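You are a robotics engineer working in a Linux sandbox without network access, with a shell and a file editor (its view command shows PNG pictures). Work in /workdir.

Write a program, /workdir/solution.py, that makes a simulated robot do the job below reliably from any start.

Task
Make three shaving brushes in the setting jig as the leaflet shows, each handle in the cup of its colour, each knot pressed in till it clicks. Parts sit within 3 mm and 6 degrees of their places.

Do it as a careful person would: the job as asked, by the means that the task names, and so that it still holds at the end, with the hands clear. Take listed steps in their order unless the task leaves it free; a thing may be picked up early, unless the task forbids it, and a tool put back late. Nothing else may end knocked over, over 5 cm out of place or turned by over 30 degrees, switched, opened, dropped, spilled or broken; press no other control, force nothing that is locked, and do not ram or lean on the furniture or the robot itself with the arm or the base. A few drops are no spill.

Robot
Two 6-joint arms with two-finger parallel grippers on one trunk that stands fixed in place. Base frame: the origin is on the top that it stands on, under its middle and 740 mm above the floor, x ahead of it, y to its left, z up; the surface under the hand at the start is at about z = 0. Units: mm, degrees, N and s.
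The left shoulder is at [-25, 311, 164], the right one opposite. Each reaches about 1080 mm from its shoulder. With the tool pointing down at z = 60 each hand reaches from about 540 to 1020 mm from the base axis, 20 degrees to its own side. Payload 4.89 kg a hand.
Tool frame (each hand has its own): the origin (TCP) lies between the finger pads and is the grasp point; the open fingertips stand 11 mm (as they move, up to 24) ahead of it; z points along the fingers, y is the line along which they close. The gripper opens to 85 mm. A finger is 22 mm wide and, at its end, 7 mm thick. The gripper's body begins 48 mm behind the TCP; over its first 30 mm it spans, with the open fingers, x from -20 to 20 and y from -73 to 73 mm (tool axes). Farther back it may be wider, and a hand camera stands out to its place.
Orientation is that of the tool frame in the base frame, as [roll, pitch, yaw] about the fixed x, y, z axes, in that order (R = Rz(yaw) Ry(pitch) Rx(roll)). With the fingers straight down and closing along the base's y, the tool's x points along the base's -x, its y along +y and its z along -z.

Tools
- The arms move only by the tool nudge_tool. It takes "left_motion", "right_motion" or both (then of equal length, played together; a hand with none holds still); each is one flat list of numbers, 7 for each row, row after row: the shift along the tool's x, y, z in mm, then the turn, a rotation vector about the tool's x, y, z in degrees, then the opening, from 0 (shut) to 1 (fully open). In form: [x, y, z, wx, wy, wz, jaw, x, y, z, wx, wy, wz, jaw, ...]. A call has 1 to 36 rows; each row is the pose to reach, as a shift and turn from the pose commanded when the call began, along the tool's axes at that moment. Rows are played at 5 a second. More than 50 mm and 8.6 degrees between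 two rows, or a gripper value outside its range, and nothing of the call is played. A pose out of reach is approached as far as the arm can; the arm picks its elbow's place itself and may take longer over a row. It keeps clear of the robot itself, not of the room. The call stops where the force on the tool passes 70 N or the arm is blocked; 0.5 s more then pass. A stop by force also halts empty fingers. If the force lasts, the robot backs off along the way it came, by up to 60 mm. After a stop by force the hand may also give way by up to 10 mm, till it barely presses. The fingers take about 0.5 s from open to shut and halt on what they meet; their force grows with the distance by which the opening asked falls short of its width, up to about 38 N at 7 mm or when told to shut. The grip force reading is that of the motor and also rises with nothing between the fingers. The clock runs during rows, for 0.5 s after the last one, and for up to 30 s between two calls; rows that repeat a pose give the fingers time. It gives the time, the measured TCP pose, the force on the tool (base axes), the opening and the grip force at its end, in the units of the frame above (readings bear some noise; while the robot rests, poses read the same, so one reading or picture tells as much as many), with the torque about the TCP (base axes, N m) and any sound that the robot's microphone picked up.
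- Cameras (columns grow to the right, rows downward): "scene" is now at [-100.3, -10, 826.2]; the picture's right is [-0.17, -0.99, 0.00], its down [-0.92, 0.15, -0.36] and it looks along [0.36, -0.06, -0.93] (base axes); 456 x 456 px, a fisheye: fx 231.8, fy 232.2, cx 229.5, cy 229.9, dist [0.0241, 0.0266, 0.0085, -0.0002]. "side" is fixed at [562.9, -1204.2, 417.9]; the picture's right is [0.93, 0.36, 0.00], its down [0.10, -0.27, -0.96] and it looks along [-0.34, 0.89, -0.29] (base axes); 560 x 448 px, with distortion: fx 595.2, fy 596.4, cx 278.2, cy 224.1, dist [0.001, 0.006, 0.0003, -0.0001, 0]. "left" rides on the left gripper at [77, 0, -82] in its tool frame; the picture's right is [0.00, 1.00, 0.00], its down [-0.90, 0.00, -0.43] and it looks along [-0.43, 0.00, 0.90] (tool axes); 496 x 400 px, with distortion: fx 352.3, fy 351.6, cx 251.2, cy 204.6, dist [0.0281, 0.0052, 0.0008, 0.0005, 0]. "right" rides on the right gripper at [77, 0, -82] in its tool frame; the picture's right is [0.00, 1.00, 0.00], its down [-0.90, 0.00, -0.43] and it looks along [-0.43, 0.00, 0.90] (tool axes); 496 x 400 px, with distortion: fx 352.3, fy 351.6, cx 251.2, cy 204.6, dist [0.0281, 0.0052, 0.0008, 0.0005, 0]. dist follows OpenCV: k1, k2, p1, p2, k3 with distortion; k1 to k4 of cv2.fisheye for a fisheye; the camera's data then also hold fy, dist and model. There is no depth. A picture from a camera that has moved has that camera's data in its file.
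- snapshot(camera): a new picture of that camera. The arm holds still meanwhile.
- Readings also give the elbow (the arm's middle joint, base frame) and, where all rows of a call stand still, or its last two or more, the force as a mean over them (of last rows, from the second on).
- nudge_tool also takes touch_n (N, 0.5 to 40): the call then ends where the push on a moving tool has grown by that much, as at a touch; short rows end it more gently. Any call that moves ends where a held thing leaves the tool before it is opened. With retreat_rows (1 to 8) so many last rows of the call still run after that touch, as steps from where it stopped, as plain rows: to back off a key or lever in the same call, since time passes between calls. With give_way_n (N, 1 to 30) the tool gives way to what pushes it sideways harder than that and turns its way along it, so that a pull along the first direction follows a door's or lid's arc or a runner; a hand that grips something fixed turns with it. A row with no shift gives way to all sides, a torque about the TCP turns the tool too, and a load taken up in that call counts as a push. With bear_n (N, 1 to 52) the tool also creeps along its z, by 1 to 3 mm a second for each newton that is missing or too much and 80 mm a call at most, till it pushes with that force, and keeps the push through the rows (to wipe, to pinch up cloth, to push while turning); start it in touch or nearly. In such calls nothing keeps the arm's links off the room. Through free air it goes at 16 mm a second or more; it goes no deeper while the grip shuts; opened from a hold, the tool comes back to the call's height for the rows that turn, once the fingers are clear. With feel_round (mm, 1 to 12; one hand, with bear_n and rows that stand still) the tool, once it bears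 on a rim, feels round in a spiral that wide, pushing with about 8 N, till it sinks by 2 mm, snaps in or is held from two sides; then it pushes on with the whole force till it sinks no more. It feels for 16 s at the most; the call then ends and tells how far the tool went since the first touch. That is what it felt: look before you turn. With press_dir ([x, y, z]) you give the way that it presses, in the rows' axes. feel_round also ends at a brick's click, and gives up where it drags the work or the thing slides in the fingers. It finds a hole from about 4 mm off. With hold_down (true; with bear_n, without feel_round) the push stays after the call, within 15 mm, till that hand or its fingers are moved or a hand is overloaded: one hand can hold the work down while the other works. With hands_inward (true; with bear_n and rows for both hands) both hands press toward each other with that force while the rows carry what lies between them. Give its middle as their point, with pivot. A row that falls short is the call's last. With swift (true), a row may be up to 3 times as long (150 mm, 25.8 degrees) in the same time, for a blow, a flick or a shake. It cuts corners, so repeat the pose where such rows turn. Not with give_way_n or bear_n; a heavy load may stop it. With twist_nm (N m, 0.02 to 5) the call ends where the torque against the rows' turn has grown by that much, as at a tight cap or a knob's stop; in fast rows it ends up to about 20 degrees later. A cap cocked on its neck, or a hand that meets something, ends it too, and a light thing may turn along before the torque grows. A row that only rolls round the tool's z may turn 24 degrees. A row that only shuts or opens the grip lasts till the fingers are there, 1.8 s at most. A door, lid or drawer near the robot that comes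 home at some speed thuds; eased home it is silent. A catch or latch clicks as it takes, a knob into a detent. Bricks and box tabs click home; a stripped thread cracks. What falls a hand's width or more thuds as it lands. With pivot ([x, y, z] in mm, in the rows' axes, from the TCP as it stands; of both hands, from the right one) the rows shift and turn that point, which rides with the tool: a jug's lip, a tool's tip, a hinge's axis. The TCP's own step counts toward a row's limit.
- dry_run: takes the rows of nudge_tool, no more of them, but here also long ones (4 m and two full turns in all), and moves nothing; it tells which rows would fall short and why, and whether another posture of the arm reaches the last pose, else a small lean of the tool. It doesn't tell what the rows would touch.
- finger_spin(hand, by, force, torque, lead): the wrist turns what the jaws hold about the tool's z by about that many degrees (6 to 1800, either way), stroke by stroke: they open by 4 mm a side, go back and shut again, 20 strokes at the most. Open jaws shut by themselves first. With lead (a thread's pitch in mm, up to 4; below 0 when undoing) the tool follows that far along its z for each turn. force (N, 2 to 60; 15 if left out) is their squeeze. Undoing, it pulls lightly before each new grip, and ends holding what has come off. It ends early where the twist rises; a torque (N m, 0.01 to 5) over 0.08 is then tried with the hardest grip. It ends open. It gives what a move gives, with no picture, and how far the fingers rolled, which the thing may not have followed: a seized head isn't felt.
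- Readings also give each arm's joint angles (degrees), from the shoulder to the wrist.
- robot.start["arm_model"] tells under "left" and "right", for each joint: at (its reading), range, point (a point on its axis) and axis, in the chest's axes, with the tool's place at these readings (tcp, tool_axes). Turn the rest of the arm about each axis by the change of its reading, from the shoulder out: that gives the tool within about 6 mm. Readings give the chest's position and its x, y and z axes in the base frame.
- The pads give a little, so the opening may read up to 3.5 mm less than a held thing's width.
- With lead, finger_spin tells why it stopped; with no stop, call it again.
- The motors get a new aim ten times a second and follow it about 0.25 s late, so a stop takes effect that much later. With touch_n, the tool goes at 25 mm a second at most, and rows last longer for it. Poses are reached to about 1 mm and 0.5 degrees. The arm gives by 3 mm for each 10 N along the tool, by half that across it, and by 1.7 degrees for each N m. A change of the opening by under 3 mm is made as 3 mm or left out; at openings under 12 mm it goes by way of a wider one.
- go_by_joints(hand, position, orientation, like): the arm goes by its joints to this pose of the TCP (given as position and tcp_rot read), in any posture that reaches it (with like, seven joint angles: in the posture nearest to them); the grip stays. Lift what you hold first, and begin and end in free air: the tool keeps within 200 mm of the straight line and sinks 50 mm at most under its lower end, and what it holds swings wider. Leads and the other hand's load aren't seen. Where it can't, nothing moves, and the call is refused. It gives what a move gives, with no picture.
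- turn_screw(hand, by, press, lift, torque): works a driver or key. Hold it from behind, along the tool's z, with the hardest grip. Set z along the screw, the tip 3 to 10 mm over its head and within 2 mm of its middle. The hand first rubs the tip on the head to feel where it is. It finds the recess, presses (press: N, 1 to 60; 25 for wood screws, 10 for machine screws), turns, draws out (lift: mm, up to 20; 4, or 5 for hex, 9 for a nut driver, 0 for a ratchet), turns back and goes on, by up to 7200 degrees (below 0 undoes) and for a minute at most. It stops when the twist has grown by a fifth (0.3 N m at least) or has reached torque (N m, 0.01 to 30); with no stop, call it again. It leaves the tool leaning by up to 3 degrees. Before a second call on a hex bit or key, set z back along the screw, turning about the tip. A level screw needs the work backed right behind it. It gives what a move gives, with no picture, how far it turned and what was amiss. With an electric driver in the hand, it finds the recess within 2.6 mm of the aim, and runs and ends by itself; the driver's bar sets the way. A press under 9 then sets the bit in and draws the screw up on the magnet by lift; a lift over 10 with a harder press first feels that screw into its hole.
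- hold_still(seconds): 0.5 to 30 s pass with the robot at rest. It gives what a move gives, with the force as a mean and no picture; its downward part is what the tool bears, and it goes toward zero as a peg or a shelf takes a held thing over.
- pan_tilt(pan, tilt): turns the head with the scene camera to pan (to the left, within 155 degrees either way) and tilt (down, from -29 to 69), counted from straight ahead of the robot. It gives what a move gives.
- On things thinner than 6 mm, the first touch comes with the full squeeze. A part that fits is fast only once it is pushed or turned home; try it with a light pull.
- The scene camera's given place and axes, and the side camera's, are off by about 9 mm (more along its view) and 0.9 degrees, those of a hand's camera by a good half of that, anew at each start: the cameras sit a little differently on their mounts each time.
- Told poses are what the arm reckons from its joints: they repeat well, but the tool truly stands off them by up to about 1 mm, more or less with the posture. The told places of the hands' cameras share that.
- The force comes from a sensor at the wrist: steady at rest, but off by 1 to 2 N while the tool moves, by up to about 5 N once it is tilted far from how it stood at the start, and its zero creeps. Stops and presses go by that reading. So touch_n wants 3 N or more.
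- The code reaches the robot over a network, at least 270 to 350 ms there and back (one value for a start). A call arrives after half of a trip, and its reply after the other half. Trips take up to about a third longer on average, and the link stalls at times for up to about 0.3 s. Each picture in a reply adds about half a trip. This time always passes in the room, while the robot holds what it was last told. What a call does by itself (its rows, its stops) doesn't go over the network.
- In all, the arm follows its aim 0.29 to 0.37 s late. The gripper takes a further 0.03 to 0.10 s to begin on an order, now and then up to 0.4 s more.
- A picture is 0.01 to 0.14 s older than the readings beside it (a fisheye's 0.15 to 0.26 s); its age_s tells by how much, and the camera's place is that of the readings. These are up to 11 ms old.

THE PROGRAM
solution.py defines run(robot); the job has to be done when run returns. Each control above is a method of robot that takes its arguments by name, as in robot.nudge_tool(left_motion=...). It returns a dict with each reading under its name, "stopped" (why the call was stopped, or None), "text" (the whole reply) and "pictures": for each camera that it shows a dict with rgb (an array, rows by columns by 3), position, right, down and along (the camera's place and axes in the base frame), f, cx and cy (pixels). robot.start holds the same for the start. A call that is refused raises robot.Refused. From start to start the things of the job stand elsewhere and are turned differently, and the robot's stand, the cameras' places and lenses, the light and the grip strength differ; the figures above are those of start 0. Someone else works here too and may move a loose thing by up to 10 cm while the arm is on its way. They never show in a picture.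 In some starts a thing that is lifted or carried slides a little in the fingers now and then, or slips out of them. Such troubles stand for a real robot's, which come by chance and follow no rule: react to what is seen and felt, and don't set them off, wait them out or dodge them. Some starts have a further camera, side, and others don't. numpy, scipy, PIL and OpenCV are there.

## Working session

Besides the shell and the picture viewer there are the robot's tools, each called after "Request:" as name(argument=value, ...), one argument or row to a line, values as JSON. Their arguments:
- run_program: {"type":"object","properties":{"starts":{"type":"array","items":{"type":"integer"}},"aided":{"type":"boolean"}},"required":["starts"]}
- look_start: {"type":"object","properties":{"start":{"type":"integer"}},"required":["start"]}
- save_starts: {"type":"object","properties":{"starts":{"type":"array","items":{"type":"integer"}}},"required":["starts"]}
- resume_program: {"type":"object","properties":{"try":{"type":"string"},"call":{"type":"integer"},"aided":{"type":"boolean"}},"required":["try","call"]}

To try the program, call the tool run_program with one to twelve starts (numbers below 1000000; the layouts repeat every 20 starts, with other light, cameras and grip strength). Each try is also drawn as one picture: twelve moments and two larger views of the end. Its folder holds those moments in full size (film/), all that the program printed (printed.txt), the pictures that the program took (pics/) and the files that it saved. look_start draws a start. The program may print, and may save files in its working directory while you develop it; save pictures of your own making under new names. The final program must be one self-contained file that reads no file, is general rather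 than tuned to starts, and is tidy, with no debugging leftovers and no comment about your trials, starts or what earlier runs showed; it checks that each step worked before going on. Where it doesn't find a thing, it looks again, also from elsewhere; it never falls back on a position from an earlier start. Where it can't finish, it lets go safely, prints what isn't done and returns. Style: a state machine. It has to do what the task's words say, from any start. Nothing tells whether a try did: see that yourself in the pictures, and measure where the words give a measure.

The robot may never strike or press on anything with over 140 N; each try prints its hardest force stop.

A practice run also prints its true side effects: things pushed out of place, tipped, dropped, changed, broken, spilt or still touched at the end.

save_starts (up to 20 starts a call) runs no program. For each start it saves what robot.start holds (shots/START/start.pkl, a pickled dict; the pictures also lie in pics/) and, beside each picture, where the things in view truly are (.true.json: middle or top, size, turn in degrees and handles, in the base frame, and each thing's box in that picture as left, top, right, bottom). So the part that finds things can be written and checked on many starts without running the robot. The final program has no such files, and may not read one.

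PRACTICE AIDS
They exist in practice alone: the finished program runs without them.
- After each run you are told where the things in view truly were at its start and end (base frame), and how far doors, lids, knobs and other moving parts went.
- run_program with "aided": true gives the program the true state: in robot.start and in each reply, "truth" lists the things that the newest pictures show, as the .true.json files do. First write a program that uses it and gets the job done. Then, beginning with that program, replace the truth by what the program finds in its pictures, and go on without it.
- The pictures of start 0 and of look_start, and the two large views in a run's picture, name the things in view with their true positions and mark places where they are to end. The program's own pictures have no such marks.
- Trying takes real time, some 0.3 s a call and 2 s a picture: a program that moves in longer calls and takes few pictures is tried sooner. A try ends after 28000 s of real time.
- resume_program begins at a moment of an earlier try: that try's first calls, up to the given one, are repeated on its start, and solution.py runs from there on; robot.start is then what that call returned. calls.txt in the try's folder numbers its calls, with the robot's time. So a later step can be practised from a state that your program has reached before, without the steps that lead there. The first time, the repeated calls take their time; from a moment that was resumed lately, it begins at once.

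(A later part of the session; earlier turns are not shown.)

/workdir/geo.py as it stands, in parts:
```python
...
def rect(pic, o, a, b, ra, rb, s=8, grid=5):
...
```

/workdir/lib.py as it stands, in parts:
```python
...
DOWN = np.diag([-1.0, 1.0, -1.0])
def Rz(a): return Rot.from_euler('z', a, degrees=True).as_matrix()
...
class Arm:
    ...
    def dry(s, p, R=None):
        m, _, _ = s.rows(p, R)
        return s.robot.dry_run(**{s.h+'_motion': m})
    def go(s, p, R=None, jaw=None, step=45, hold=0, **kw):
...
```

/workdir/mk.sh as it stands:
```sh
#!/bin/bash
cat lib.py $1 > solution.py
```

Request:
run_program(
  starts=[1,2,3,4,5,6,7,8],
  aided=true,
)

```text
start 1: the program ran to its end; ended at 326 s after 232 calls; force stops 0; side effects: none; picture: runs/005_start1/film.png
truly, at the start (base frame, mm): black handle middle [390.0, -180.0, 37.0], turned -90.0 degrees; brass collar middle [250.0, -105.0, 14.0], turned -90.0 degrees; red handle middle [250.0, -180.0, 37.0], turned -90.0 degrees; brass collar middle [320.0, -105.0, 14.0], turned -90.0 degrees; green handle middle [320.0, -180.0, 37.0], turned -90.0 degrees; brass collar middle [390.0, -105.0, 14.0], turned -90.0 degrees; white bristle knot middle [320.0, -595.0, 42.0], turned -90.0 degrees; brown bristle knot middle [390.0, -595.0, 42.0], turned -90.0 degrees; black bristle knot middle [250.0, -595.0, 42.0], turned -90.0 degrees; setting jig middle [310.0, -380.0, 21.0], turned -90.0 degrees; shaving brush kit board middle [335.0, -380.0, 11.0], turned -90.0 degrees; leaflet middle [613.0, -387.0, 133.0], turned -89.0 degrees
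truly, at the end (base frame, mm): black handle middle [314.0, -284.0, 47.0], turned -67.0 degrees; brass collar middle [288.0, -417.0, 26.0], turned 124.0 degrees; red handle middle [310.0, -380.0, 49.0], turned -92.0 degrees; brass collar middle [310.0, -380.0, 70.0], turned -90.0 degrees; green handle middle [310.0, -461.0, 49.0], turned -80.0 degrees; brass collar middle [305.0, -346.0, 33.0], turned 85.0 degrees; white bristle knot middle [338.0, -250.0, 30.0], turned -148.0 degrees; brown bristle knot middle [310.0, -380.0, 98.0], turned -90.0 degrees; black bristle knot middle [404.0, -285.0, 24.0], turned 59.0 degrees; setting jig middle [310.0, -380.0, 21.0], turned -90.0 degrees; shaving brush kit board middle [335.0, -380.0, 11.0], turned -90.0 degrees; leaflet middle [613.0, -387.0, 133.0], turned -89.0 degrees
RESULT green handle 12.1 None ([307.0, -469.0, 53.0], 30)
RESULT red handle 10.1 None ([311.0, -380.0, 49.0], 0)
MOVED black handle (390, -180) [460.0, -119.0, 37.0] 0 101.0
RESULT black handle 11.3 None ([314.0, -285.0, 47.0], 67)
RESULT brass collar 17.8 None ([288.0, -417.0, 26.0], 180)
RESULT brass collar -2.6 None ([305.0, -347.0, 33.0], 155)
RESULT white bristle knot -7.2 None ([340.0, -251.0, 30.0], 101)
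RESULT black bristle knot 6.5 None ([410.0, -289.0, 24.0], 81)

start 2: the program ran to its end; ended at 330 s after 233 calls; force stops 0; side effects: none; picture: runs/005_start2/film.png
truly, at the start (base frame, mm): black handle middle [390.0, -180.0, 37.0], turned -90.0 degrees; brass collar middle [250.0, -105.0, 14.0], turned -90.0 degrees; red handle middle [250.0, -180.0, 37.0], turned -90.0 degrees; brass collar middle [320.0, -105.0, 14.0], turned -90.0 degrees; green handle middle [320.0, -180.0, 37.0], turned -90.0 degrees; brass collar middle [390.0, -105.0, 14.0], turned -90.0 degrees; white bristle knot middle [320.0, -595.0, 42.0], turned -90.0 degrees; brown bristle knot middle [390.0, -595.0, 42.0], turned -90.0 degrees; black bristle knot middle [250.0, -595.0, 42.0], turned -90.0 degrees; setting jig middle [310.0, -380.0, 21.0], turned -90.0 degrees; shaving brush kit board middle [335.0, -380.0, 11.0], turned -90.0 degrees; leaflet middle [607.0, -386.0, 133.0], turned -89.0 degrees
truly, at the end (base frame, mm): black handle middle [314.0, -283.0, 48.0], turned -68.0 degrees; brass collar middle [318.0, -420.0, 32.0], turned 83.0 degrees; red handle middle [310.0, -380.0, 49.0], turned -92.0 degrees; brass collar middle [310.0, -379.0, 70.0], turned -87.0 degrees; green handle middle [310.0, -461.0, 49.0], turned -76.0 degrees; brass collar middle [316.0, -311.0, 48.0], turned -109.0 degrees; white bristle knot middle [222.0, -264.0, 24.0], turned 139.0 degrees; brown bristle knot middle [310.0, -380.0, 98.0], turned -88.0 degrees; black bristle knot middle [488.0, -511.0, 22.0], turned 145.0 degrees; setting jig middle [310.0, -380.0, 21.0], turned -90.0 degrees; shaving brush kit board middle [335.0, -380.0, 11.0], turned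 -90.0 degrees; leaflet middle [607.0, -386.0, 133.0], turned -89.0 degrees
RESULT green handle 12.5 None ([308.0, -469.0, 53.0], 28)
MOVED red handle (250, -180) [229.0, -266.0, 37.0] 0 72.7
SLIP lift red handle [  0.5   0.4 -19.7] 0 34.0 83.6
SLIP standoff red handle [  0.6   0.7 -19.9] 0 34.0 86.1
SLIP over red handle [  0.7   0.2 -19.4] 0 34.0 90.8
RESULT red handle 18.9 None ([310.0, -380.0, 49.0], 0)
RESULT black handle 11.4 None ([313.0, -286.0, 47.0], 67)
SLIP lift brass collar [ 0.6  0.2 -4.1] 0 33.6 134.6
SLIP standoff brass collar [-0.1 -0.1 -5. ] 0 33.6 138.0
SLIP over brass collar [-0.2  0.  -4.8] 0 33.6 144.0
RESULT brass collar 18.0 None ([316.0, -417.0, 32.0], 157)
RESULT brass collar 1.9 None ([310.0, -380.0, 70.0], 0)
RESULT brass collar -2.4 None ([316.0, -313.0, 49.0], 67)
RESULT white bristle knot -1.1 None ([222.0, -264.0, 24.0], 81)
SLIP over black bristle knot [0.7 2.5 1.1] 6 35.1 310.8
RESULT black bristle knot 9.1 None ([425.0, -459.0, 24.0], 81)

start 3: the program ran to its end; ended at 333 s after 225 calls; force stops 0; side effects: sb knot2 is still touched; picture: runs/005_start3/film.png
truly, at the start (base frame, mm): black handle middle [390.0, -180.0, 37.0], turned -90.0 degrees; brass collar middle [250.0, -105.0, 14.0], turned -90.0 degrees; red handle middle [250.0, -180.0, 37.0], turned -90.0 degrees; brass collar middle [320.0, -105.0, 14.0], turned -90.0 degrees; green handle middle [320.0, -180.0, 37.0], turned -90.0 degrees; brass collar middle [390.0, -105.0, 14.0], turned -90.0 degrees; white bristle knot middle [320.0, -595.0, 42.0], turned -90.0 degrees; brown bristle knot middle [390.0, -595.0, 42.0], turned -90.0 degrees; black bristle knot middle [250.0, -595.0, 42.0], turned -90.0 degrees; blue work t-shirt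 middle [107.0, -1003.0, 44.0], its own corners (two of the hem, then the upper outer ends) [[116.0, -1097.0, 3.0], [89.0, -993.0, 2.0], [236.0, -1084.0, 12.0], [48.0, -1072.0, 1.0]], the middle of its top edge [140.0, -893.0, 5.0], 12% lying open; setting jig middle [310.0, -380.0, 21.0], turned -90.0 degrees; shaving brush kit board middle [335.0, -380.0, 11.0], turned -90.0 degrees
truly, at the end (base frame, mm): black handle middle [316.0, -285.0, 47.0], turned -51.0 degrees; brass collar middle [324.0, -418.0, 26.0], turned 62.0 degrees; red handle middle [310.0, -379.0, 49.0], turned -88.0 degrees; brass collar middle [310.0, -379.0, 70.0], turned -87.0 degrees; green handle middle [-524.0, -317.0, -723.0], turned -136.0 degrees; brass collar middle [390.0, -97.0, 14.0], turned -81.0 degrees; white bristle knot middle [62.0, -273.0, 15.0], turned 177.0 degrees; brown bristle knot middle [315.0, -374.0, 102.0], turned -80.0 degrees; black bristle knot middle [122.0, -513.0, 15.0], turned 3.0 degrees; setting jig middle [310.0, -380.0, 21.0], turned -90.0 degrees; shaving brush kit board middle [335.0, -380.0, 11.0], turned -90.0 degrees; leaflet middle [616.0, -392.0, 133.0], turned -90.0 degrees
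RESULT green handle 12.7 None ([306.0, -474.0, 47.0], 67)
RESULT red handle 1.7 None ([310.0, -380.0, 49.0], 0)
RESULT black handle 12.8 None ([314.0, -285.0, 47.0], 67)
RESULT brass collar -2.7 None ([316.0, -436.0, 35.0], 146)
SLIP standoff brass collar [ 1.   0.1 -2.6] 0 33.5 179.7
SLIP over brass collar [ 0.4  0.4 -3.3] 0 33.5 185.9
RESULT brass collar 4.1 None ([311.0, -380.0, 70.0], 0)
STOP brass collar stopped in row 3 (right hand): the held thing left the tool; the commanded pose is now the measured one
SLIP lift brass collar [  0.7   8.4 -93.1] 0 0.0 208.7
SLIP standoff white bristle knot [-0.4 -3.6  2.1] 9 34.7 231.4
SLIP over white bristle knot [ 0.  -3.4  2.5] 10 34.7 237.6
RESULT white bristle knot -6.6 None ([62.0, -273.0, 15.0], 81)
RESULT brown bristle knot 8.9 None ([315.0, -374.0, 102.0], 14)
RESULT black bristle knot -6.1 None ([122.0, -513.0, 15.0], 82)

start 4: the program ran to its end; ended at 340 s after 228 calls; force stops 0; side effects: none; picture: runs/005_start4/film.png
truly, at the start (base frame, mm): black handle middle [390.0, -180.0, 37.0], turned -90.0 degrees; brass collar middle [250.0, -105.0, 14.0], turned -90.0 degrees; red handle middle [250.0, -180.0, 37.0], turned -90.0 degrees; brass collar middle [320.0, -105.0, 14.0], turned -90.0 degrees; green handle middle [320.0, -180.0, 37.0], turned -90.0 degrees; brass collar middle [390.0, -105.0, 14.0], turned -90.0 degrees; white bristle knot middle [320.0, -595.0, 42.0], turned -90.0 degrees; brown bristle knot middle [390.0, -595.0, 42.0], turned -90.0 degrees; black bristle knot middle [250.0, -595.0, 42.0], turned -90.0 degrees; blue work t-shirt middle [107.0, -1003.0, 44.0], its own corners (two of the hem, then the upper outer ends) [[116.0, -1097.0, 3.0], [89.0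, -993.0, 2.0], [236.0, -1084.0, 12.0], [48.0, -1072.0, 1.0]], the middle of its top edge [140.0, -893.0, 5.0], 12% lying open; leaflet middle [613.0, -359.0, 133.0], turned -89.0 degrees
truly, at the end (base frame, mm): black handle middle [314.0, -285.0, 47.0], turned -47.0 degrees; brass collar middle [313.0, -448.0, 47.0], turned -75.0 degrees; red handle middle [309.0, -380.0, 49.0], turned -89.0 degrees; brass collar middle [309.0, -380.0, 70.0], turned -89.0 degrees; green handle middle [305.0, -479.0, 49.0], turned -42.0 degrees; brass collar middle [308.0, -341.0, 32.0], turned 91.0 degrees; white bristle knot middle [160.0, -108.0, 15.0], turned -151.0 degrees; brown bristle knot middle [309.0, -380.0, 98.0], turned -90.0 degrees; black bristle knot middle [214.0, -343.0, 24.0], turned 78.0 degrees; setting jig middle [310.0, -380.0, 21.0], turned -90.0 degrees; shaving brush kit board middle [335.0, -380.0, 11.0], turned -90.0 degrees; leaflet middle [613.0, -359.0, 133.0], turned -89.0 degrees
RESULT green handle 12.6 None ([306.0, -474.0, 47.0], 67)
RESULT black handle 12.7 None ([314.0, -286.0, 47.0], 67)
RESULT brass collar -3.0 None ([312.0, -446.0, 49.0], 78)
RESULT brass collar -2.8 None ([311.0, -344.0, 33.0], 157)
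RESULT white bristle knot -5.9 None ([115.0, -268.0, 15.0], 81)
RESULT black bristle knot -0.9 None ([214.0, -344.0, 24.0], 81)

start 5: the program ran to its end; ended at 329 s after 234 calls; force stops 0; side effects: none; picture: runs/005_start5/film.png
truly, at the start (base frame, mm): black handle middle [390.0, -180.0, 37.0], turned -90.0 degrees; brass collar middle [250.0, -105.0, 14.0], turned -90.0 degrees; red handle middle [250.0, -180.0, 37.0], turned -90.0 degrees; brass collar middle [320.0, -105.0, 14.0], turned -90.0 degrees; green handle middle [320.0, -180.0, 37.0], turned -90.0 degrees; brass collar middle [390.0, -105.0, 14.0], turned -90.0 degrees; white bristle knot middle [320.0, -595.0, 42.0], turned -90.0 degrees; brown bristle knot middle [390.0, -595.0, 42.0], turned -90.0 degrees; black bristle knot middle [250.0, -595.0, 42.0], turned -90.0 degrees; blue work t-shirt middle [107.0, -1003.0, 44.0], its own corners (two of the hem, then the upper outer ends) [[116.0, -1097.0, 3.0], [89.0, -993.0, 2.0], [236.0, -1084.0, 12.0], [48.0, -1072.0, 1.0]], the middle of its top edge [140.0, -893.0, 5.0], 12% lying open
truly, at the end (base frame, mm): black handle middle [310.0, -299.0, 49.0], turned -76.0 degrees; brass collar middle [314.0, -445.0, 49.0], turned -70.0 degrees; red handle middle [310.0, -380.0, 49.0], turned -90.0 degrees; brass collar middle [310.0, -380.0, 70.0], turned -89.0 degrees; green handle middle [306.0, -476.0, 47.0], turned -93.0 degrees; brass collar middle [307.0, -340.0, 32.0], turned 72.0 degrees; white bristle knot middle [295.0, -324.0, 44.0], turned -121.0 degrees; brown bristle knot middle [310.0, -380.0, 98.0], turned -90.0 degrees; black bristle knot middle [401.0, -364.0, 24.0], turned -17.0 degrees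; setting jig middle [310.0, -380.0, 21.0], turned -90.0 degrees; shaving brush kit board middle [335.0, -380.0, 11.0], turned -90.0 degrees; leaflet middle [608.0, -422.0, 133.0], turned -88.0 degrees
RESULT green handle 12.1 None ([306.0, -472.0, 53.0], 36)
SLIP lift red handle [ 0.6 -0.1 -2.1] 0 33.5 81.8
RESULT black handle 12.5 None ([312.0, -291.0, 53.0], 29)
RESULT brass collar 11.5 None ([312.0, -446.0, 49.0], 50)
RESULT brass collar 17.7 None ([310.0, -341.0, 32.0], 158)
RESULT white bristle knot 6.3 None ([294.0, -325.0, 44.0], 72)
RESULT black bristle knot -0.1 None ([401.0, -364.0, 24.0], 81)

start 6: the program ran to its end; ended at 312 s after 226 calls; force stops 0; side effects: none; picture: runs/005_start6/film.png
truly, at the start (base frame, mm): black handle middle [390.0, -180.0, 37.0], turned -90.0 degrees; brass collar middle [250.0, -105.0, 14.0], turned -90.0 degrees; red handle middle [250.0, -180.0, 37.0], turned -90.0 degrees; brass collar middle [320.0, -105.0, 14.0], turned -90.0 degrees; green handle middle [320.0, -180.0, 37.0], turned -90.0 degrees; brass collar middle [390.0, -105.0, 14.0], turned -90.0 degrees; white bristle knot middle [320.0, -595.0, 42.0], turned -90.0 degrees; brown bristle knot middle [390.0, -595.0, 42.0], turned -90.0 degrees; black bristle knot middle [250.0, -595.0, 42.0], turned -90.0 degrees; setting jig middle [310.0, -380.0, 21.0], turned -90.0 degrees; shaving brush kit board middle [335.0, -380.0, 11.0], turned -90.0 degrees; leaflet middle [612.0, -384.0, 133.0], turned -90.0 degrees
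truly, at the end (base frame, mm): black handle middle [311.0, -233.0, 30.0], turned 62.0 degrees; brass collar middle [312.0, -447.0, 48.0], turned -74.0 degrees; red handle middle [310.0, -380.0, 49.0], turned -90.0 degrees; brass collar middle [310.0, -381.0, 70.0], turned -90.0 degrees; green handle middle [306.0, -478.0, 48.0], turned -54.0 degrees; brass collar middle [310.0, -299.0, 26.0], turned -84.0 degrees; white bristle knot middle [310.0, -298.0, 54.0], turned -90.0 degrees; brown bristle knot middle [310.0, -380.0, 98.0], turned -90.0 degrees; black bristle knot middle [365.0, -550.0, 28.0], turned 29.0 degrees; setting jig middle [310.0, -380.0, 21.0], turned -90.0 degrees; shaving brush kit board middle [335.0, -380.0, 11.0], turned -90.0 degrees; leaflet middle [612.0, -384.0, 133.0], turned -90.0 degrees
RESULT green handle 12.6 None ([307.0, -475.0, 47.0], 67)
RESULT black handle 11.9 None ([311.0, -285.0, 47.0], 66)
RESULT brass collar -3.4 None ([311.0, -447.0, 49.0], 79)
RESULT brass collar -4.0 None ([310.0, -299.0, 26.0], 0)
RESULT white bristle knot -6.4 None ([310.0, -298.0, 54.0], 0)
RESULT black bristle knot -0.8 None ([347.0, -560.0, 29.0], 97)

start 7: the program ran to its end; ended at 326 s after 224 calls; force stops 0; side effects: none; picture: runs/005_start7/film.png
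truly, at the start (base frame, mm): black handle middle [390.0, -180.0, 37.0], turned -90.0 degrees; brass collar middle [250.0, -105.0, 14.0], turned -90.0 degrees; red handle middle [250.0, -180.0, 37.0], turned -90.0 degrees; brass collar middle [320.0, -105.0, 14.0], turned -90.0 degrees; green handle middle [320.0, -180.0, 37.0], turned -90.0 degrees; brass collar middle [390.0, -105.0, 14.0], turned -90.0 degrees; white bristle knot middle [320.0, -595.0, 42.0], turned -90.0 degrees; brown bristle knot middle [390.0, -595.0, 42.0], turned -90.0 degrees; black bristle knot middle [250.0, -595.0, 42.0], turned -90.0 degrees; leaflet middle [605.0, -364.0, 133.0], turned -91.0 degrees; setting jig middle [310.0, -380.0, 21.0], turned -90.0 degrees; shaving brush kit board middle [335.0, -380.0, 11.0], turned -90.0 degrees
truly, at the end (base frame, mm): black handle middle [313.0, -283.0, 48.0], turned -40.0 degrees; brass collar middle [318.0, -420.0, 32.0], turned 82.0 degrees; red handle middle [311.0, -380.0, 49.0], turned -90.0 degrees; brass collar middle [310.0, -380.0, 70.0], turned -88.0 degrees; green handle middle [306.0, -475.0, 47.0], turned -80.0 degrees; brass collar middle [310.0, -332.0, 33.0], turned 93.0 degrees; white bristle knot middle [361.0, -305.0, 23.0], turned -3.0 degrees; brown bristle knot middle [311.0, -380.0, 98.0], turned -90.0 degrees; black bristle knot middle [416.0, -542.0, 24.0], turned 85.0 degrees; setting jig middle [310.0, -380.0, 21.0], turned -90.0 degrees; shaving brush kit board middle [335.0, -380.0, 11.0], turned -90.0 degrees; leaflet middle [605.0, -364.0, 133.0], turned -91.0 degrees
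RESULT green handle 12.0 None ([306.0, -475.0, 47.0], 67)
RESULT black handle 12.7 None ([314.0, -286.0, 47.0], 67)
RESULT brass collar -2.9 None ([318.0, -420.0, 32.0], 159)
RESULT brass collar -2.7 None ([310.0, -332.0, 33.0], 154)
RESULT white bristle knot -6.7 None ([276.0, -134.0, 24.0], 81)
RESULT black bristle knot -5.2 None ([383.0, -446.0, 24.0], 81)

start 8: the program ran to its end; ended at 337 s after 227 calls; force stops 0; side effects: sb knot2 is still touched; picture: runs/005_start8/film.png
truly, at the start (base frame, mm): black handle middle [390.0, -180.0, 37.0], turned -90.0 degrees; brass collar middle [250.0, -105.0, 14.0], turned -90.0 degrees; red handle middle [250.0, -180.0, 37.0], turned -90.0 degrees; brass collar middle [320.0, -105.0, 14.0], turned -90.0 degrees; green handle middle [320.0, -180.0, 37.0], turned -90.0 degrees; brass collar middle [390.0, -105.0, 14.0], turned -90.0 degrees; white bristle knot middle [320.0, -595.0, 42.0], turned -90.0 degrees; brown bristle knot middle [390.0, -595.0, 42.0], turned -90.0 degrees; black bristle knot middle [250.0, -595.0, 42.0], turned -90.0 degrees; leaflet middle [605.0, -382.0, 133.0], turned -89.0 degrees; blue work t-shirt middle [107.0, -1003.0, 44.0], its own corners (two of the hem, then the upper outer ends) [[116.0, -1097.0, 3.0], [89.0, -993.0, 2.0], [236.0, -1084.0, 12.0], [48.0, -1072.0, 1.0]], the middle of its top edge [140.0, -893.0, 5.0], 12% lying open; setting jig middle [310.0, -380.0, 21.0], turned -90.0 degrees; shaving brush kit board middle [335.0, -380.0, 11.0], turned -90.0 degrees
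truly, at the end (base frame, mm): black handle middle [314.0, -284.0, 47.0], turned -65.0 degrees; brass collar middle [315.0, -420.0, 32.0], turned 106.0 degrees; red handle middle [310.0, -379.0, 49.0], turned -80.0 degrees; brass collar middle [310.0, -380.0, 70.0], turned -88.0 degrees; green handle middle [305.0, -475.0, 47.0], turned -69.0 degrees; brass collar middle [307.0, -343.0, 33.0], turned 86.0 degrees; white bristle knot middle [309.0, -340.0, 64.0], turned -74.0 degrees; brown bristle knot middle [318.0, -372.0, 102.0], turned -69.0 degrees; black bristle knot middle [144.0, -360.0, 15.0], turned -17.0 degrees; setting jig middle [310.0, -380.0, 21.0], turned -90.0 degrees; shaving brush kit board middle [335.0, -380.0, 11.0], turned -90.0 degrees; leaflet middle [605.0, -382.0, 133.0], turned -89.0 degrees
RESULT green handle 12.4 None ([305.0, -473.0, 52.0], 41)
RESULT black handle 11.3 None ([315.0, -286.0, 47.0], 67)
SLIP lift brass collar [-0.6 -0.5 -3.8] 3 33.5 139.2
SLIP standoff brass collar [ 0.2  0.3 -3.9] 3 33.5 142.7
SLIP over brass collar [-0.4  0.1 -4.4] 3 33.5 147.5
RESULT brass collar 10.1 None ([310.0, -446.0, 49.0], 51)
RESULT brass collar 2.4 None ([310.0, -380.0, 70.0], 0)
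RESULT brass collar -2.7 None ([306.0, -344.0, 33.0], 157)
RESULT white bristle knot -5.7 None ([307.0, -341.0, 73.0], 39)
SLIP standoff brown bristle knot [-0.4 -1.8  1.7] 6 35.1 269.2
SLIP over brown bristle knot [-0.7 -2.1  1.4] 6 35.1 275.6
RESULT brown bristle knot 7.4 None ([318.0, -374.0, 103.0], 20)
RESULT black bristle knot -0.8 None ([144.0, -360.0, 15.0], 82)
```

```bash
cd /workdir; cat > t1.py <<'E'
from geo import *
S = pickle.load(open('runs/005_start4/shots.pkl','rb'))
print([t for t,_,_ in S][:14])
pics = [list(r['pictures'].values())[0] for t, r, _ in S]
a = rect(pics[7],[310,-380,33],[0,1,0],[1,0,0],(-130,130),(-45,45), s=7)
cv2.imwrite('v/a.png', a)
E
python3 t1.py; grep -h -A6 "SNAP at red handle" runs/005_start2/log.txt | cut -c1-260; echo;  grep -h -B1 -A4 "SNAP at brass" runs/005_start3/log.txt | tail -6| cut -c1-330
```

```text
['survey', 'survey', 'survey', 'scene', 'leaf', 'cal', 'cal', 'cal', 'cal', 'cal', 'cal', 'cal', 'pre green handle', 'at green handle']
SNAP at red handle [('black handle', [390.0, -180.0, 37.0], 0), ('brass collar', [250.0, -105.0, 14.0], 0), ('red handle', [229.0, -266.0, 37.0], 0), ('brass collar', [320.0, -105.0, 14.0], 0), ('green handle', [308.0, -469.0, 53.0], 28), ('brass collar', [390
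go [ 228.9 -265.9   70.9] t=82.2 p=[228.6, -265.6, 71.1] r=[179.7, -0.1, -179.7] F=[-0.1, -0.3, 1.2] T=[-0.01, 0.01, 0.01] gap=34.0 gf=25.9 stop=None []
go [ 229. -266.  140.] t=83.6 p=[228.5, -265.4, 139.7] r=[179.7, -0.2, -179.7] F=[-0.1, 0.2, -0.9] T=[-0.01, -0.01, 0.0] gap=34.0 gf=25.9 stop=None []
SNAP lift red handle [('black handle', [390.0, -180.0, 37.0], 0), ('brass collar', [250.0, -105.0, 14.0], 0), ('red handle', [229.0, -265.0, 105.0], 0), ('brass collar', [320.0, -105.0, 14.0], 0), ('green handle', [308.0, -469.0, 53.0], 28), ('brass collar', [
go [ 360 -380  140] t=86.1 p=[359.4, -380.7, 139.9] r=[179.7, -0.1, -179.7] F=[-0.3, 0.1, -0.6] T=[-0.01, -0.04, 0.02] gap=34.0 gf=25.7 stop=None []
SNAP standoff red handle [('black handle', [390.0, -180.0, 37.0], 0), ('brass collar', [250.0, -105.0, 14.0], 0), ('red handle', [360.0, -380.0, 105.0], 0), ('brass collar', [320.0, -105.0, 14.0], 0), ('green handle', [308.0, -469.0, 53.0], 28), ('brass collar
go [ 310 -380  140] t=87.9 p=[309.8, -380.1, 140.0] r=[179.7, -0.1, -179.7] F=[0.0, 0.0, -0.4] T=[0.02, -0.01, 0.03] gap=34.0 gf=25.5 stop=None []

go [ 390.2 -104.9   33.2] t=204.8 p=[390.4, -105.2, 33.2] r=[179.9, 0.0, -179.7] F=[0.5, -0.5, -0.1] T=[0.07, 0.07, 0.02] gap=64.5 gf=0.0 stop=None []
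SNAP at brass collar [('black handle', [314.0, -285.0, 47.0], 67), ('brass collar', [316.0, -436.0, 35.0], 146), ('red handle', [310.0, -380.0, 49.0], 0), ('brass collar', [311.0, -380.0, 70.0], 0), ('green handle', [-524.0, -317.0, -723.0], 90), ('brass collar', [390.0, -105.0, 14.0], 0), ('white bristle knot', [320.0, -595.0, 
go [ 390.2 -104.9   33.2] t=207.1 p=[390.4, -105.2, 33.3] r=[179.9, 0.0, -179.7] F=[0.3, -0.3, 0.1] T=[0.05, 0.02, 0.02] gap=33.5 gf=36.3 stop=None []
go [ 390. -105.  125.] t=208.7 p=[389.3, -105.4, 126.1] r=[179.8, 0.0, -179.7] F=[0.5, -0.4, -0.1] T=[0.05, 0.08, 0.0] gap=0.0 gf=27.6 stop=stopped in row 3 (right hand): the held thing left the tool; the commanded pose is now the measured one []
SNAP lift brass collar [('black handle', [314.0, -285.0, 47.0], 67), ('brass collar', [316.0, -436.0, 35.0], 146), ('red handle', [310.0, -380.0, 49.0], 0), ('brass collar', [311.0, -380.0, 70.0], 0), ('green handle', [-524.0, -317.0, -723.0], 90), ('brass collar', [390.0, -97.0, 14.0], 0), ('white bristle knot', [320.0, -595.0,
go [ 389.3 -105.4  126.1] t=211.0 p=[389.5, -105.4, 126.0] r=[179.9, -0.1, -179.7] F=[0.7, -0.5, -0.6] T=[0.06, 0.1, -0.01] gap=85.2 gf=0.1 stop=None []
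```

View /workdir/v/a.png

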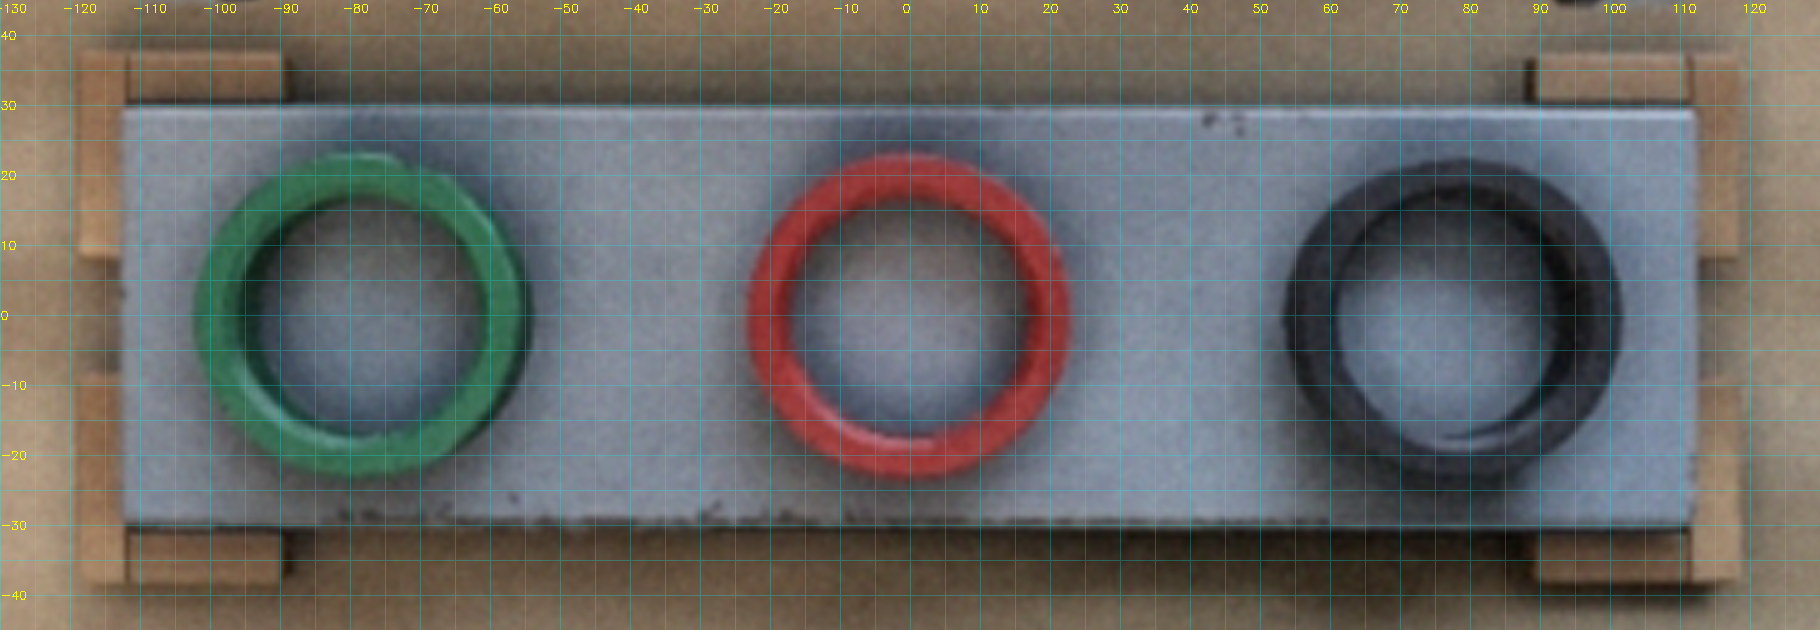

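```bash
cd /workdir; grep -h -B4 "SNAP at red handle" runs/005_start2/log.txt | cut -c1-280|grep -v SNAP; echo; for s in 1 3; do grep -h -A4 "SNAP over red handle" runs/005_start$s/log.txt | cut -c1-250 | grep -v SNAP; done; echo; grep -h "RESULT brown\|RESULT red" runs/005_*/log.txt; for s in 1 2 3 4 5 6 7 8; do grep -h -o "gf=[0-9.]*" runs/005_start$s/log.txt | sort -t= -k2 -n | tail -1; done; grep -h -A3 "SNAP over brown" runs/005_start[38]/log.txt | cut -c1-250 | grep -v SNAP
```

```text
go [ 229. -266.  120.] t=74.8 p=[228.3, -265.4, 120.8] r=[179.6, -0.1, -179.7] F=[-0.1, 0.3, 0.0] T=[-0.04, -0.02, 0.02] gap=64.0 gf=0.1 stop=None []
go [ 229. -266.   52.] t=78.4 p=[228.6, -265.6, 70.9] r=[179.7, -0.2, -179.7] F=[-0.1, 0.1, 0.6] T=[0.0, -0.02, 0.02] gap=64.0 gf=0.0 stop=None []
go [ 228.9 -265.9   70.9] t=79.8 p=[228.7, -265.6, 70.9] r=[179.7, -0.1, -179.7] F=[0.0, 0.1, 0.5] T=[-0.01, -0.01, 0.02] gap=64.0 gf=0.1 stop=None []

go [ 311.  -379.8   58. ] t=93.1 p=[310.3, -379.9, 74.1] r=[-180.0, 0.0, -179.9] F=[0.5, 0.4, 0.0] T=[-0.06, 0.06, 0.02] gap=33.5 gf=34.0 stop=stopped in row 6 (right hand): the force on the tool changed by as much as was asked; the commanded pose no
go [ 310.3 -379.9   74.1] t=94.6 p=[310.2, -379.9, 73.9] r=[-180.0, 0.0, -179.9] F=[0.5, 0.5, 0.5] T=[-0.05, 0.08, 0.01] gap=55.1 gf=0.0 stop=None []
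go [ 310 -380  134] t=96.1 p=[309.4, -380.2, 133.7] r=[-180.0, 0.1, -179.9] F=[0.2, 0.3, -0.2] T=[-0.03, 0.03, 0.01] gap=55.1 gf=0.0 stop=None []
go [ 310. -380.   58.] t=98.3 p=[310.2, -379.8, 65.7] r=[179.9, -0.1, 179.9] F=[0.4, -0.4, 1.1] T=[0.04, -0.02, 0.0] gap=33.5 gf=35.8 stop=stopped in row 8 (right hand): the force on the tool changed by as much as was asked; the commanded pose now li
go [ 310.2 -379.8   65.7] t=99.9 p=[310.1, -379.8, 65.6] r=[179.9, -0.1, 179.9] F=[0.1, -0.3, 0.2] T=[0.04, 0.04, 0.0] gap=55.2 gf=0.0 stop=None []
go [ 310 -380  134] t=101.3 p=[309.9, -380.3, 134.0] r=[179.9, 0.0, 179.9] F=[-0.4, -0.2, -0.3] T=[0.0, -0.05, 0.01] gap=55.2 gf=0.1 stop=None []

RESULT red handle 10.1 None ([311.0, -380.0, 49.0], 0)
RESULT brown bristle knot 0.1 (16.5, 124.4, ['heard: snap']) ([310.0, -380.0, 98.0], 0)
RESULT red handle 18.9 None ([310.0, -380.0, 49.0], 0)
RESULT brown bristle knot 0.2 (16.3, 124.4, ['heard: snap']) ([309.0, -380.0, 98.0], 0)
RESULT red handle 1.7 None ([310.0, -380.0, 49.0], 0)
RESULT brown bristle knot 8.9 None ([315.0, -374.0, 102.0], 14)
RESULT red handle -0.4 None ([310.0, -381.0, 49.0], 0)
RESULT brown bristle knot -0.2 (17.2, 124.0, ['heard: snap']) ([309.0, -380.0, 98.0], 0)
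RESULT red handle 1.4 None ([310.0, -379.0, 49.0], 0)
RESULT brown bristle knot 0.4 (17.8, 124.8, ['heard: snap']) ([310.0, -380.0, 98.0], 0)
RESULT red handle -0.5 None ([310.0, -381.0, 49.0], 0)
RESULT brown bristle knot 0.4 (16.4, 124.6, ['heard: snap']) ([310.0, -380.0, 98.0], 0)
RESULT red handle 0.7 None ([310.0, -380.0, 49.0], 0)
RESULT brown bristle knot 0.0 (16.4, 124.0, ['heard: snap']) ([311.0, -380.0, 98.0], 0)
RESULT red handle -1.0 None ([310.0, -380.0, 49.0], 0)
RESULT brown bristle knot 7.4 None ([318.0, -374.0, 103.0], 20)
gf=34.4
gf=26.3
gf=37.4
gf=29.4
gf=28.4
gf=36.4
gf=42.7
gf=35.3
go [ 310.  -380.   119.7] t=278.1 p=[310.4, -380.4, 134.6] r=[-179.9, 0.0, -179.9] F=[0.1, 0.2, 1.1] T=[0.0, 0.05, 0.0] gap=35.3 gf=36.0 stop=stopped in row 5 (right hand): the force on the tool changed by as much as was asked; the commanded pose now
go [ 310.4 -380.4  132.1] t=279.7 p=[310.6, -380.5, 134.5] r=[-179.9, 0.0, -179.9] F=[-0.5, 0.0, 5.7] T=[0.04, 0.06, 0.0] gap=35.3 gf=36.2 stop=None []
go [ 310.4 -380.4  129.6] t=281.3 p=[310.3, -380.9, 134.4] r=[-179.8, 0.1, -179.9] F=[-0.3, 1.1, 13.5] T=[0.0, 0.08, 0.02] gap=35.3 gf=35.8 stop=None []
--
go [ 308.7 -380.8  119.7] t=278.2 p=[310.5, -380.6, 133.1] r=[179.9, 0.2, 179.9] F=[0.4, -0.2, 1.5] T=[0.03, 0.07, 0.02] gap=35.1 gf=32.8 stop=stopped in row 6 (right hand): the force on the tool changed by as much as was asked; the commanded pose no
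go [ 310.5 -380.6  130.6] t=279.8 p=[310.0, -380.4, 133.0] r=[180.0, 0.3, 179.9] F=[1.1, -0.2, 5.5] T=[-0.06, 0.02, 0.01] gap=35.1 gf=33.6 stop=None []
go [ 310.5 -380.6  128.1] t=281.6 p=[310.6, -380.6, 132.9] r=[-179.9, 0.4, 179.9] F=[0.3, 1.0, 14.0] T=[-0.1, 0.08, 0.01] gap=35.1 gf=33.9 stop=None []
```

```bash
cd /workdir; cat > show.py <<'E'
import sys, pickle, cv2, numpy as np
def load(run):
    return [(t, list(r['pictures'].values())[0], r, last) for t, r, last in pickle.load(open(f'runs/{run}/shots.pkl','rb'))]
def mont(ims, cols, sc=1.0, out='v/a.png'):
    ims=[cv2.resize(i,None,fx=sc,fy=sc,interpolation=cv2.INTER_CUBIC if sc>1 else cv2.INTER_AREA) for i in ims]
    H=max(i.shape[0] for i in ims); W=max(i.shape[1] for i in ims)
    ims=[cv2.copyMakeBorder(i,0,H-i.shape[0],0,W-i.shape[1],0) for i in ims]
    while len(ims)%cols: ims.append(np.zeros_like(ims[0]))
    cv2.imwrite(out,np.vstack([np.hstack(ims[i:i+cols]) for i in range(0,len(ims),cols)]))
def lab(im, t):
    im = np.ascontiguousarray(im); cv2.putText(im,t,(4,14),0,0.5,(0,255,255),1); return im
E
python3 -c "
from show import *
ims=[]
for run,tags in [('005_start3',['lift white bristle knot','standoff white bristle knot','over white bristle knot','over brown bristle knot']),('005_start8',['lift brown bristle knot','standoff brown bristle knot','over brown bristle knot','done brown bristle knot'])]:
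    for t,p,r,l in load(run):
        if t in tags: ims.append(lab(p['rgb'][::-1,::-1,::-1],t))
mont(ims,4,0.9)
"
```

```text
(no output)
```

View /workdir/v/a.png

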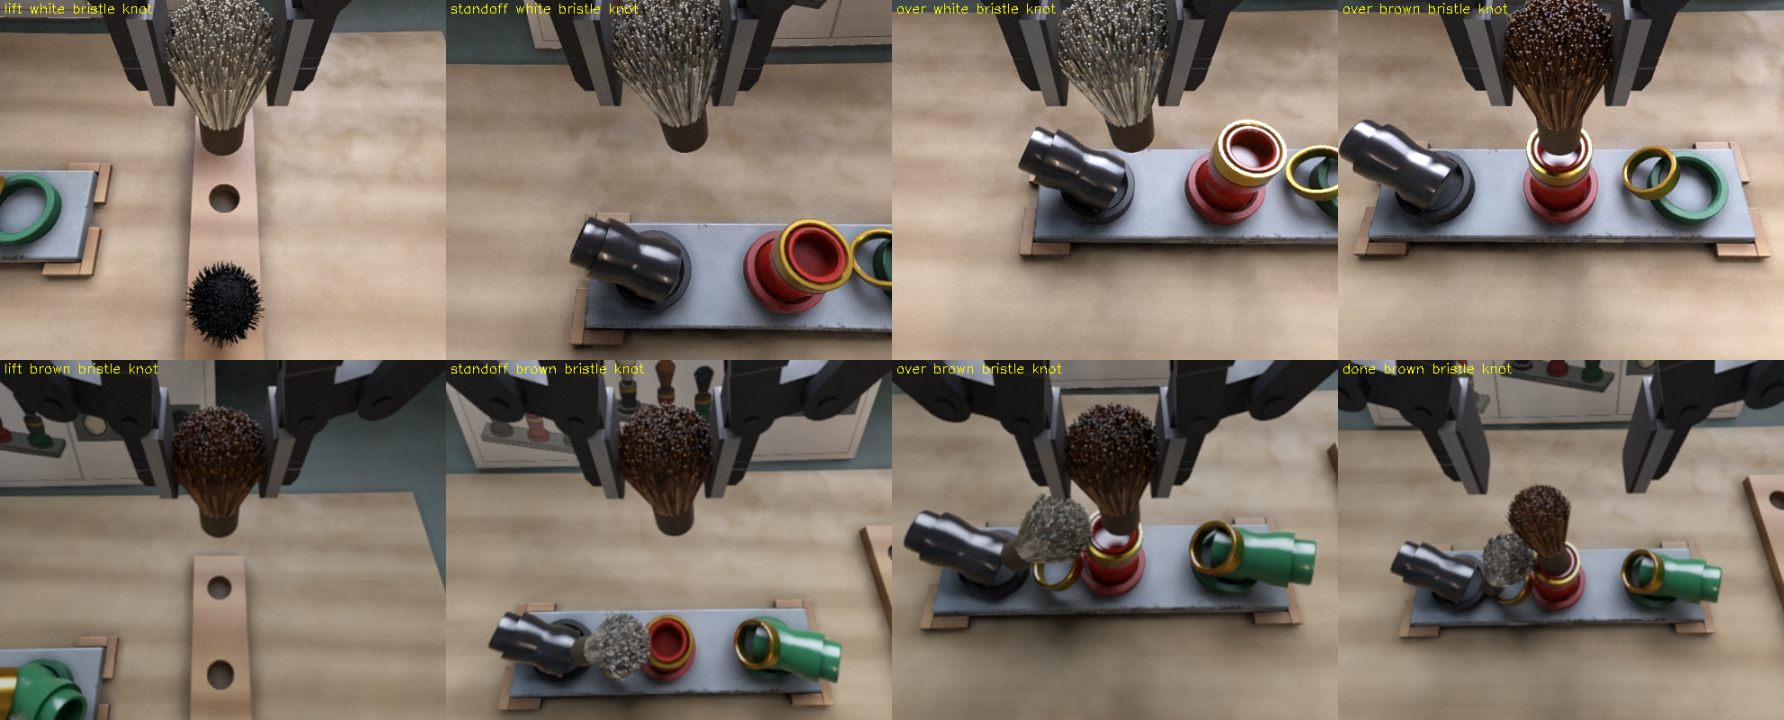

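```bash
cd /workdir; cat > e5.py <<'E'
def run(robot):
    R = Arm(robot, 'right'); L = Arm(robot, 'left')
    L.go([420, 200, 330], DOWN)
    R.go([R.p[0], R.p[1], 330], DOWN)
    R.go([400, -600, 300], DOWN)
    R.go([360, -380, 200], DOWN)
    out = []
    why = {}
    for z in (33, 52):
      for yaw in (0, 45, 90, -45, -90):
        out.append(f'z {z} yaw {yaw}')
        for x in (195, 215, 235, 255, 275):
            line = ''
            for y in (-160, -200, -240, -280, -320, -380, -440, -480, -520, -560, -600, -640):
                t = R.dry((x, y, z), Rz(yaw) @ DOWN)['text']
                ok = t.startswith('every')
                line += '.' if ok else 'X'
                if not ok: why[(x, y, z, yaw)] = t
            out.append(f'{x} {line}')
    open('log.txt', 'w').write('\n'.join(out) + '\n' + '\n'.join(f'{k} {v}' for k, v in why.items()))
E
./mk.sh e5.py
```

```text
(no output)
```

Request:
run_program(
  starts=[0],
  aided=true,
)

```text
start 0: the program ran to its end; ended at 183 s after 604 calls; force stops 0; side effects: none; picture: runs/006_start0/film.png
truly, at the start (base frame, mm): black handle middle [390.0, -180.0, 37.0], turned -90.0 degrees; brass collar middle [250.0, -105.0, 14.0], turned -90.0 degrees; red handle middle [250.0, -180.0, 37.0], turned -90.0 degrees; brass collar middle [320.0, -105.0, 14.0], turned -90.0 degrees; green handle middle [320.0, -180.0, 37.0], turned -90.0 degrees; brass collar middle [390.0, -105.0, 14.0], turned -90.0 degrees; white bristle knot middle [320.0, -595.0, 42.0], turned -90.0 degrees; brown bristle knot middle [390.0, -595.0, 42.0], turned -90.0 degrees; black bristle knot middle [250.0, -595.0, 42.0], turned -90.0 degrees; leaflet middle [610.0, -345.0, 133.0], turned -91.0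 degrees; blue work t-shirt middle [107.0, -1003.0, 44.0], its own corners (two of the hem, then the upper outer ends) [[116.0, -1097.0, 3.0], [89.0, -993.0, 2.0], [236.0, -1084.0, 12.0], [48.0, -1072.0, 1.0]], the middle of its top edge [140.0, -893.0, 5.0], 12% lying open; setting jig middle [310.0, -380.0, 21.0], turned -90.0 degrees; shaving brush kit board middle [335.0, -380.0, 11.0], turned -90.0 degrees
truly, at the end (base frame, mm): black handle middle [390.0, -180.0, 37.0], turned -90.0 degrees; brass collar middle [250.0, -105.0, 14.0], turned -90.0 degrees; red handle middle [250.0, -180.0, 37.0], turned -90.0 degrees; brass collar middle [320.0, -105.0, 14.0], turned -90.0 degrees; green handle middle [320.0, -180.0, 37.0], turned -90.0 degrees; brass collar middle [390.0, -105.0, 14.0], turned -90.0 degrees; white bristle knot middle [320.0, -595.0, 42.0], turned -90.0 degrees; brown bristle knot middle [390.0, -595.0, 42.0], turned -90.0 degrees; black bristle knot middle [250.0, -595.0, 42.0], turned -90.0 degrees; setting jig middle [310.0, -380.0, 21.0], turned -90.0 degrees; shaving brush kit board middle [335.0, -380.0, 11.0], turned -90.0 degrees; leaflet middle [610.0, -345.0, 133.0], turned -91.0 degrees
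```

```bash
cd /workdir; f=runs/006_start0/log.txt; head -60 $f | pr -10 -t -w 200; tail -n +61 $f | shuf -n 7 --random-source=$f | cut -c1-520
```

```text
z 33 yaw 0	    z 33 yaw 45		z 33 yaw 90	    z 33 yaw -45	z 33 yaw -90	    z 52 yaw 0		z 52 yaw 45	    z 52 yaw 90		z 52 yaw -45	    z 52 yaw -90
195 ..XXXXXXXXX.    195 ..XXXXXXXXX.	195 ..XXXXXXXXXX    195 ..XXXXXXXXX.	195 ..XXXXXXXXX.    195 ..XXXXXXXXX.	195 ...XXXXXXXX.    195 ...XXXXXXXXX	195 ...XXXXXXXX.    195 ...XXXXXXXX.
215 ..XXXXXXXXX.    215 ..XXXXXXXXX.	215 ..XXXXXXXXX.    215 ..XXXXXXXXX.	215 ..XXXXXXXXX.    215 ...XXXXXXX..	215 ...XXXXXXX..    215 ...XXXXXXX..	215 ...XXXXXXX..    215 ...XXXXXXX..
235 ...XXXXXXX..    235 ...XXXXXXX..	235 ...XXXXXXX..    235 ...XXXXXXX..	235 ...XXXXXXX..    235 ...XXXXXXX..	235 ...XXXXXXX..    235 ...XXXXXXX..	235 ...XXXXXXX..    235 ...XXXXXXX..
255 ...XXXXXXX..    255 ...XXXXXXX..	255 ...XXXXXXX..    255 ...XXXXXXX..	255 ...XXXXXXX..    255 ....XXXXX...	255 ....XXXXX...    255 ....XXXXX...	255 ....XXXXX...    255 ....XXXXX...
275 ....XXXXX...    275 ....XXXXX...	275 ....XXXXX...    275 ....XXXXX...	275 ....XXXXX...    275 .....XXX....	275 .....XX.....    275 .....XXX....	275 .....XXX....    275 .....XXX....
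(215, -240, 33, 90) right hand would fall short: row 12 (row 12: the arm would meet the robot's body; short by 14.0 mm and 5.0 degrees; no clear posture reaches the last pose from here; it does with the tool turned by [0.0, -15.0, 0.0] degrees about the base axes)
(215, -280, 52, -90) right hand would fall short: row 12 (row 12: the arm would meet the robot's body; short by 18.0 mm and 7.0 degrees; no clear posture reaches the last pose from here; it does with the tool turned by [0.0, 15.0, 0.0] degrees about the base axes)
(195, -320, 52, -90) right hand would fall short: row 10, 11, 12 (row 10: the arm would meet the robot's body; short by 19.0 mm and 8.0 degrees; no clear posture reaches the last pose from here; it does with the tool turned by [-11.0, 11.0, 0.0] degrees about the base axes)
(235, -560, 33, 0) right hand would fall short: row 7 (row 7: the arm would meet the robot's body; short by 36.0 mm and 0.0 degrees; no clear posture reaches the last pose from here; it does with the tool turned by [-15.0, 0.0, 0.0] degrees about the base axes)
(235, -520, 52, -90) right hand would fall short: row 9, 10, 11, 12 (row 9: the arm would meet the robot's body; short by 14.0 mm and 5.0 degrees; no clear posture reaches the last pose from here; it does with the tool turned by [0.0, 15.0, 0.0] degrees about the base axes)
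(235, -480, 33, 0) right hand would fall short: row 5, 6 (row 5: the arm would meet the robot's body; short by 10.0 mm and 0.0 degrees; no clear posture reaches the last pose from here; it does with the tool turned by [0.0, 15.0, 0.0] degrees about the base axes)
(195, -380, 33, 45) right hand would fall short: row 4, 5, 6 (row 4: the arm would meet the robot's body; short by 13.0 mm and 3.0 degrees; no clear posture reaches the last pose from here; it does with the tool turned by [-21.0, 21.0, 0.0] degrees about the base axes)
```

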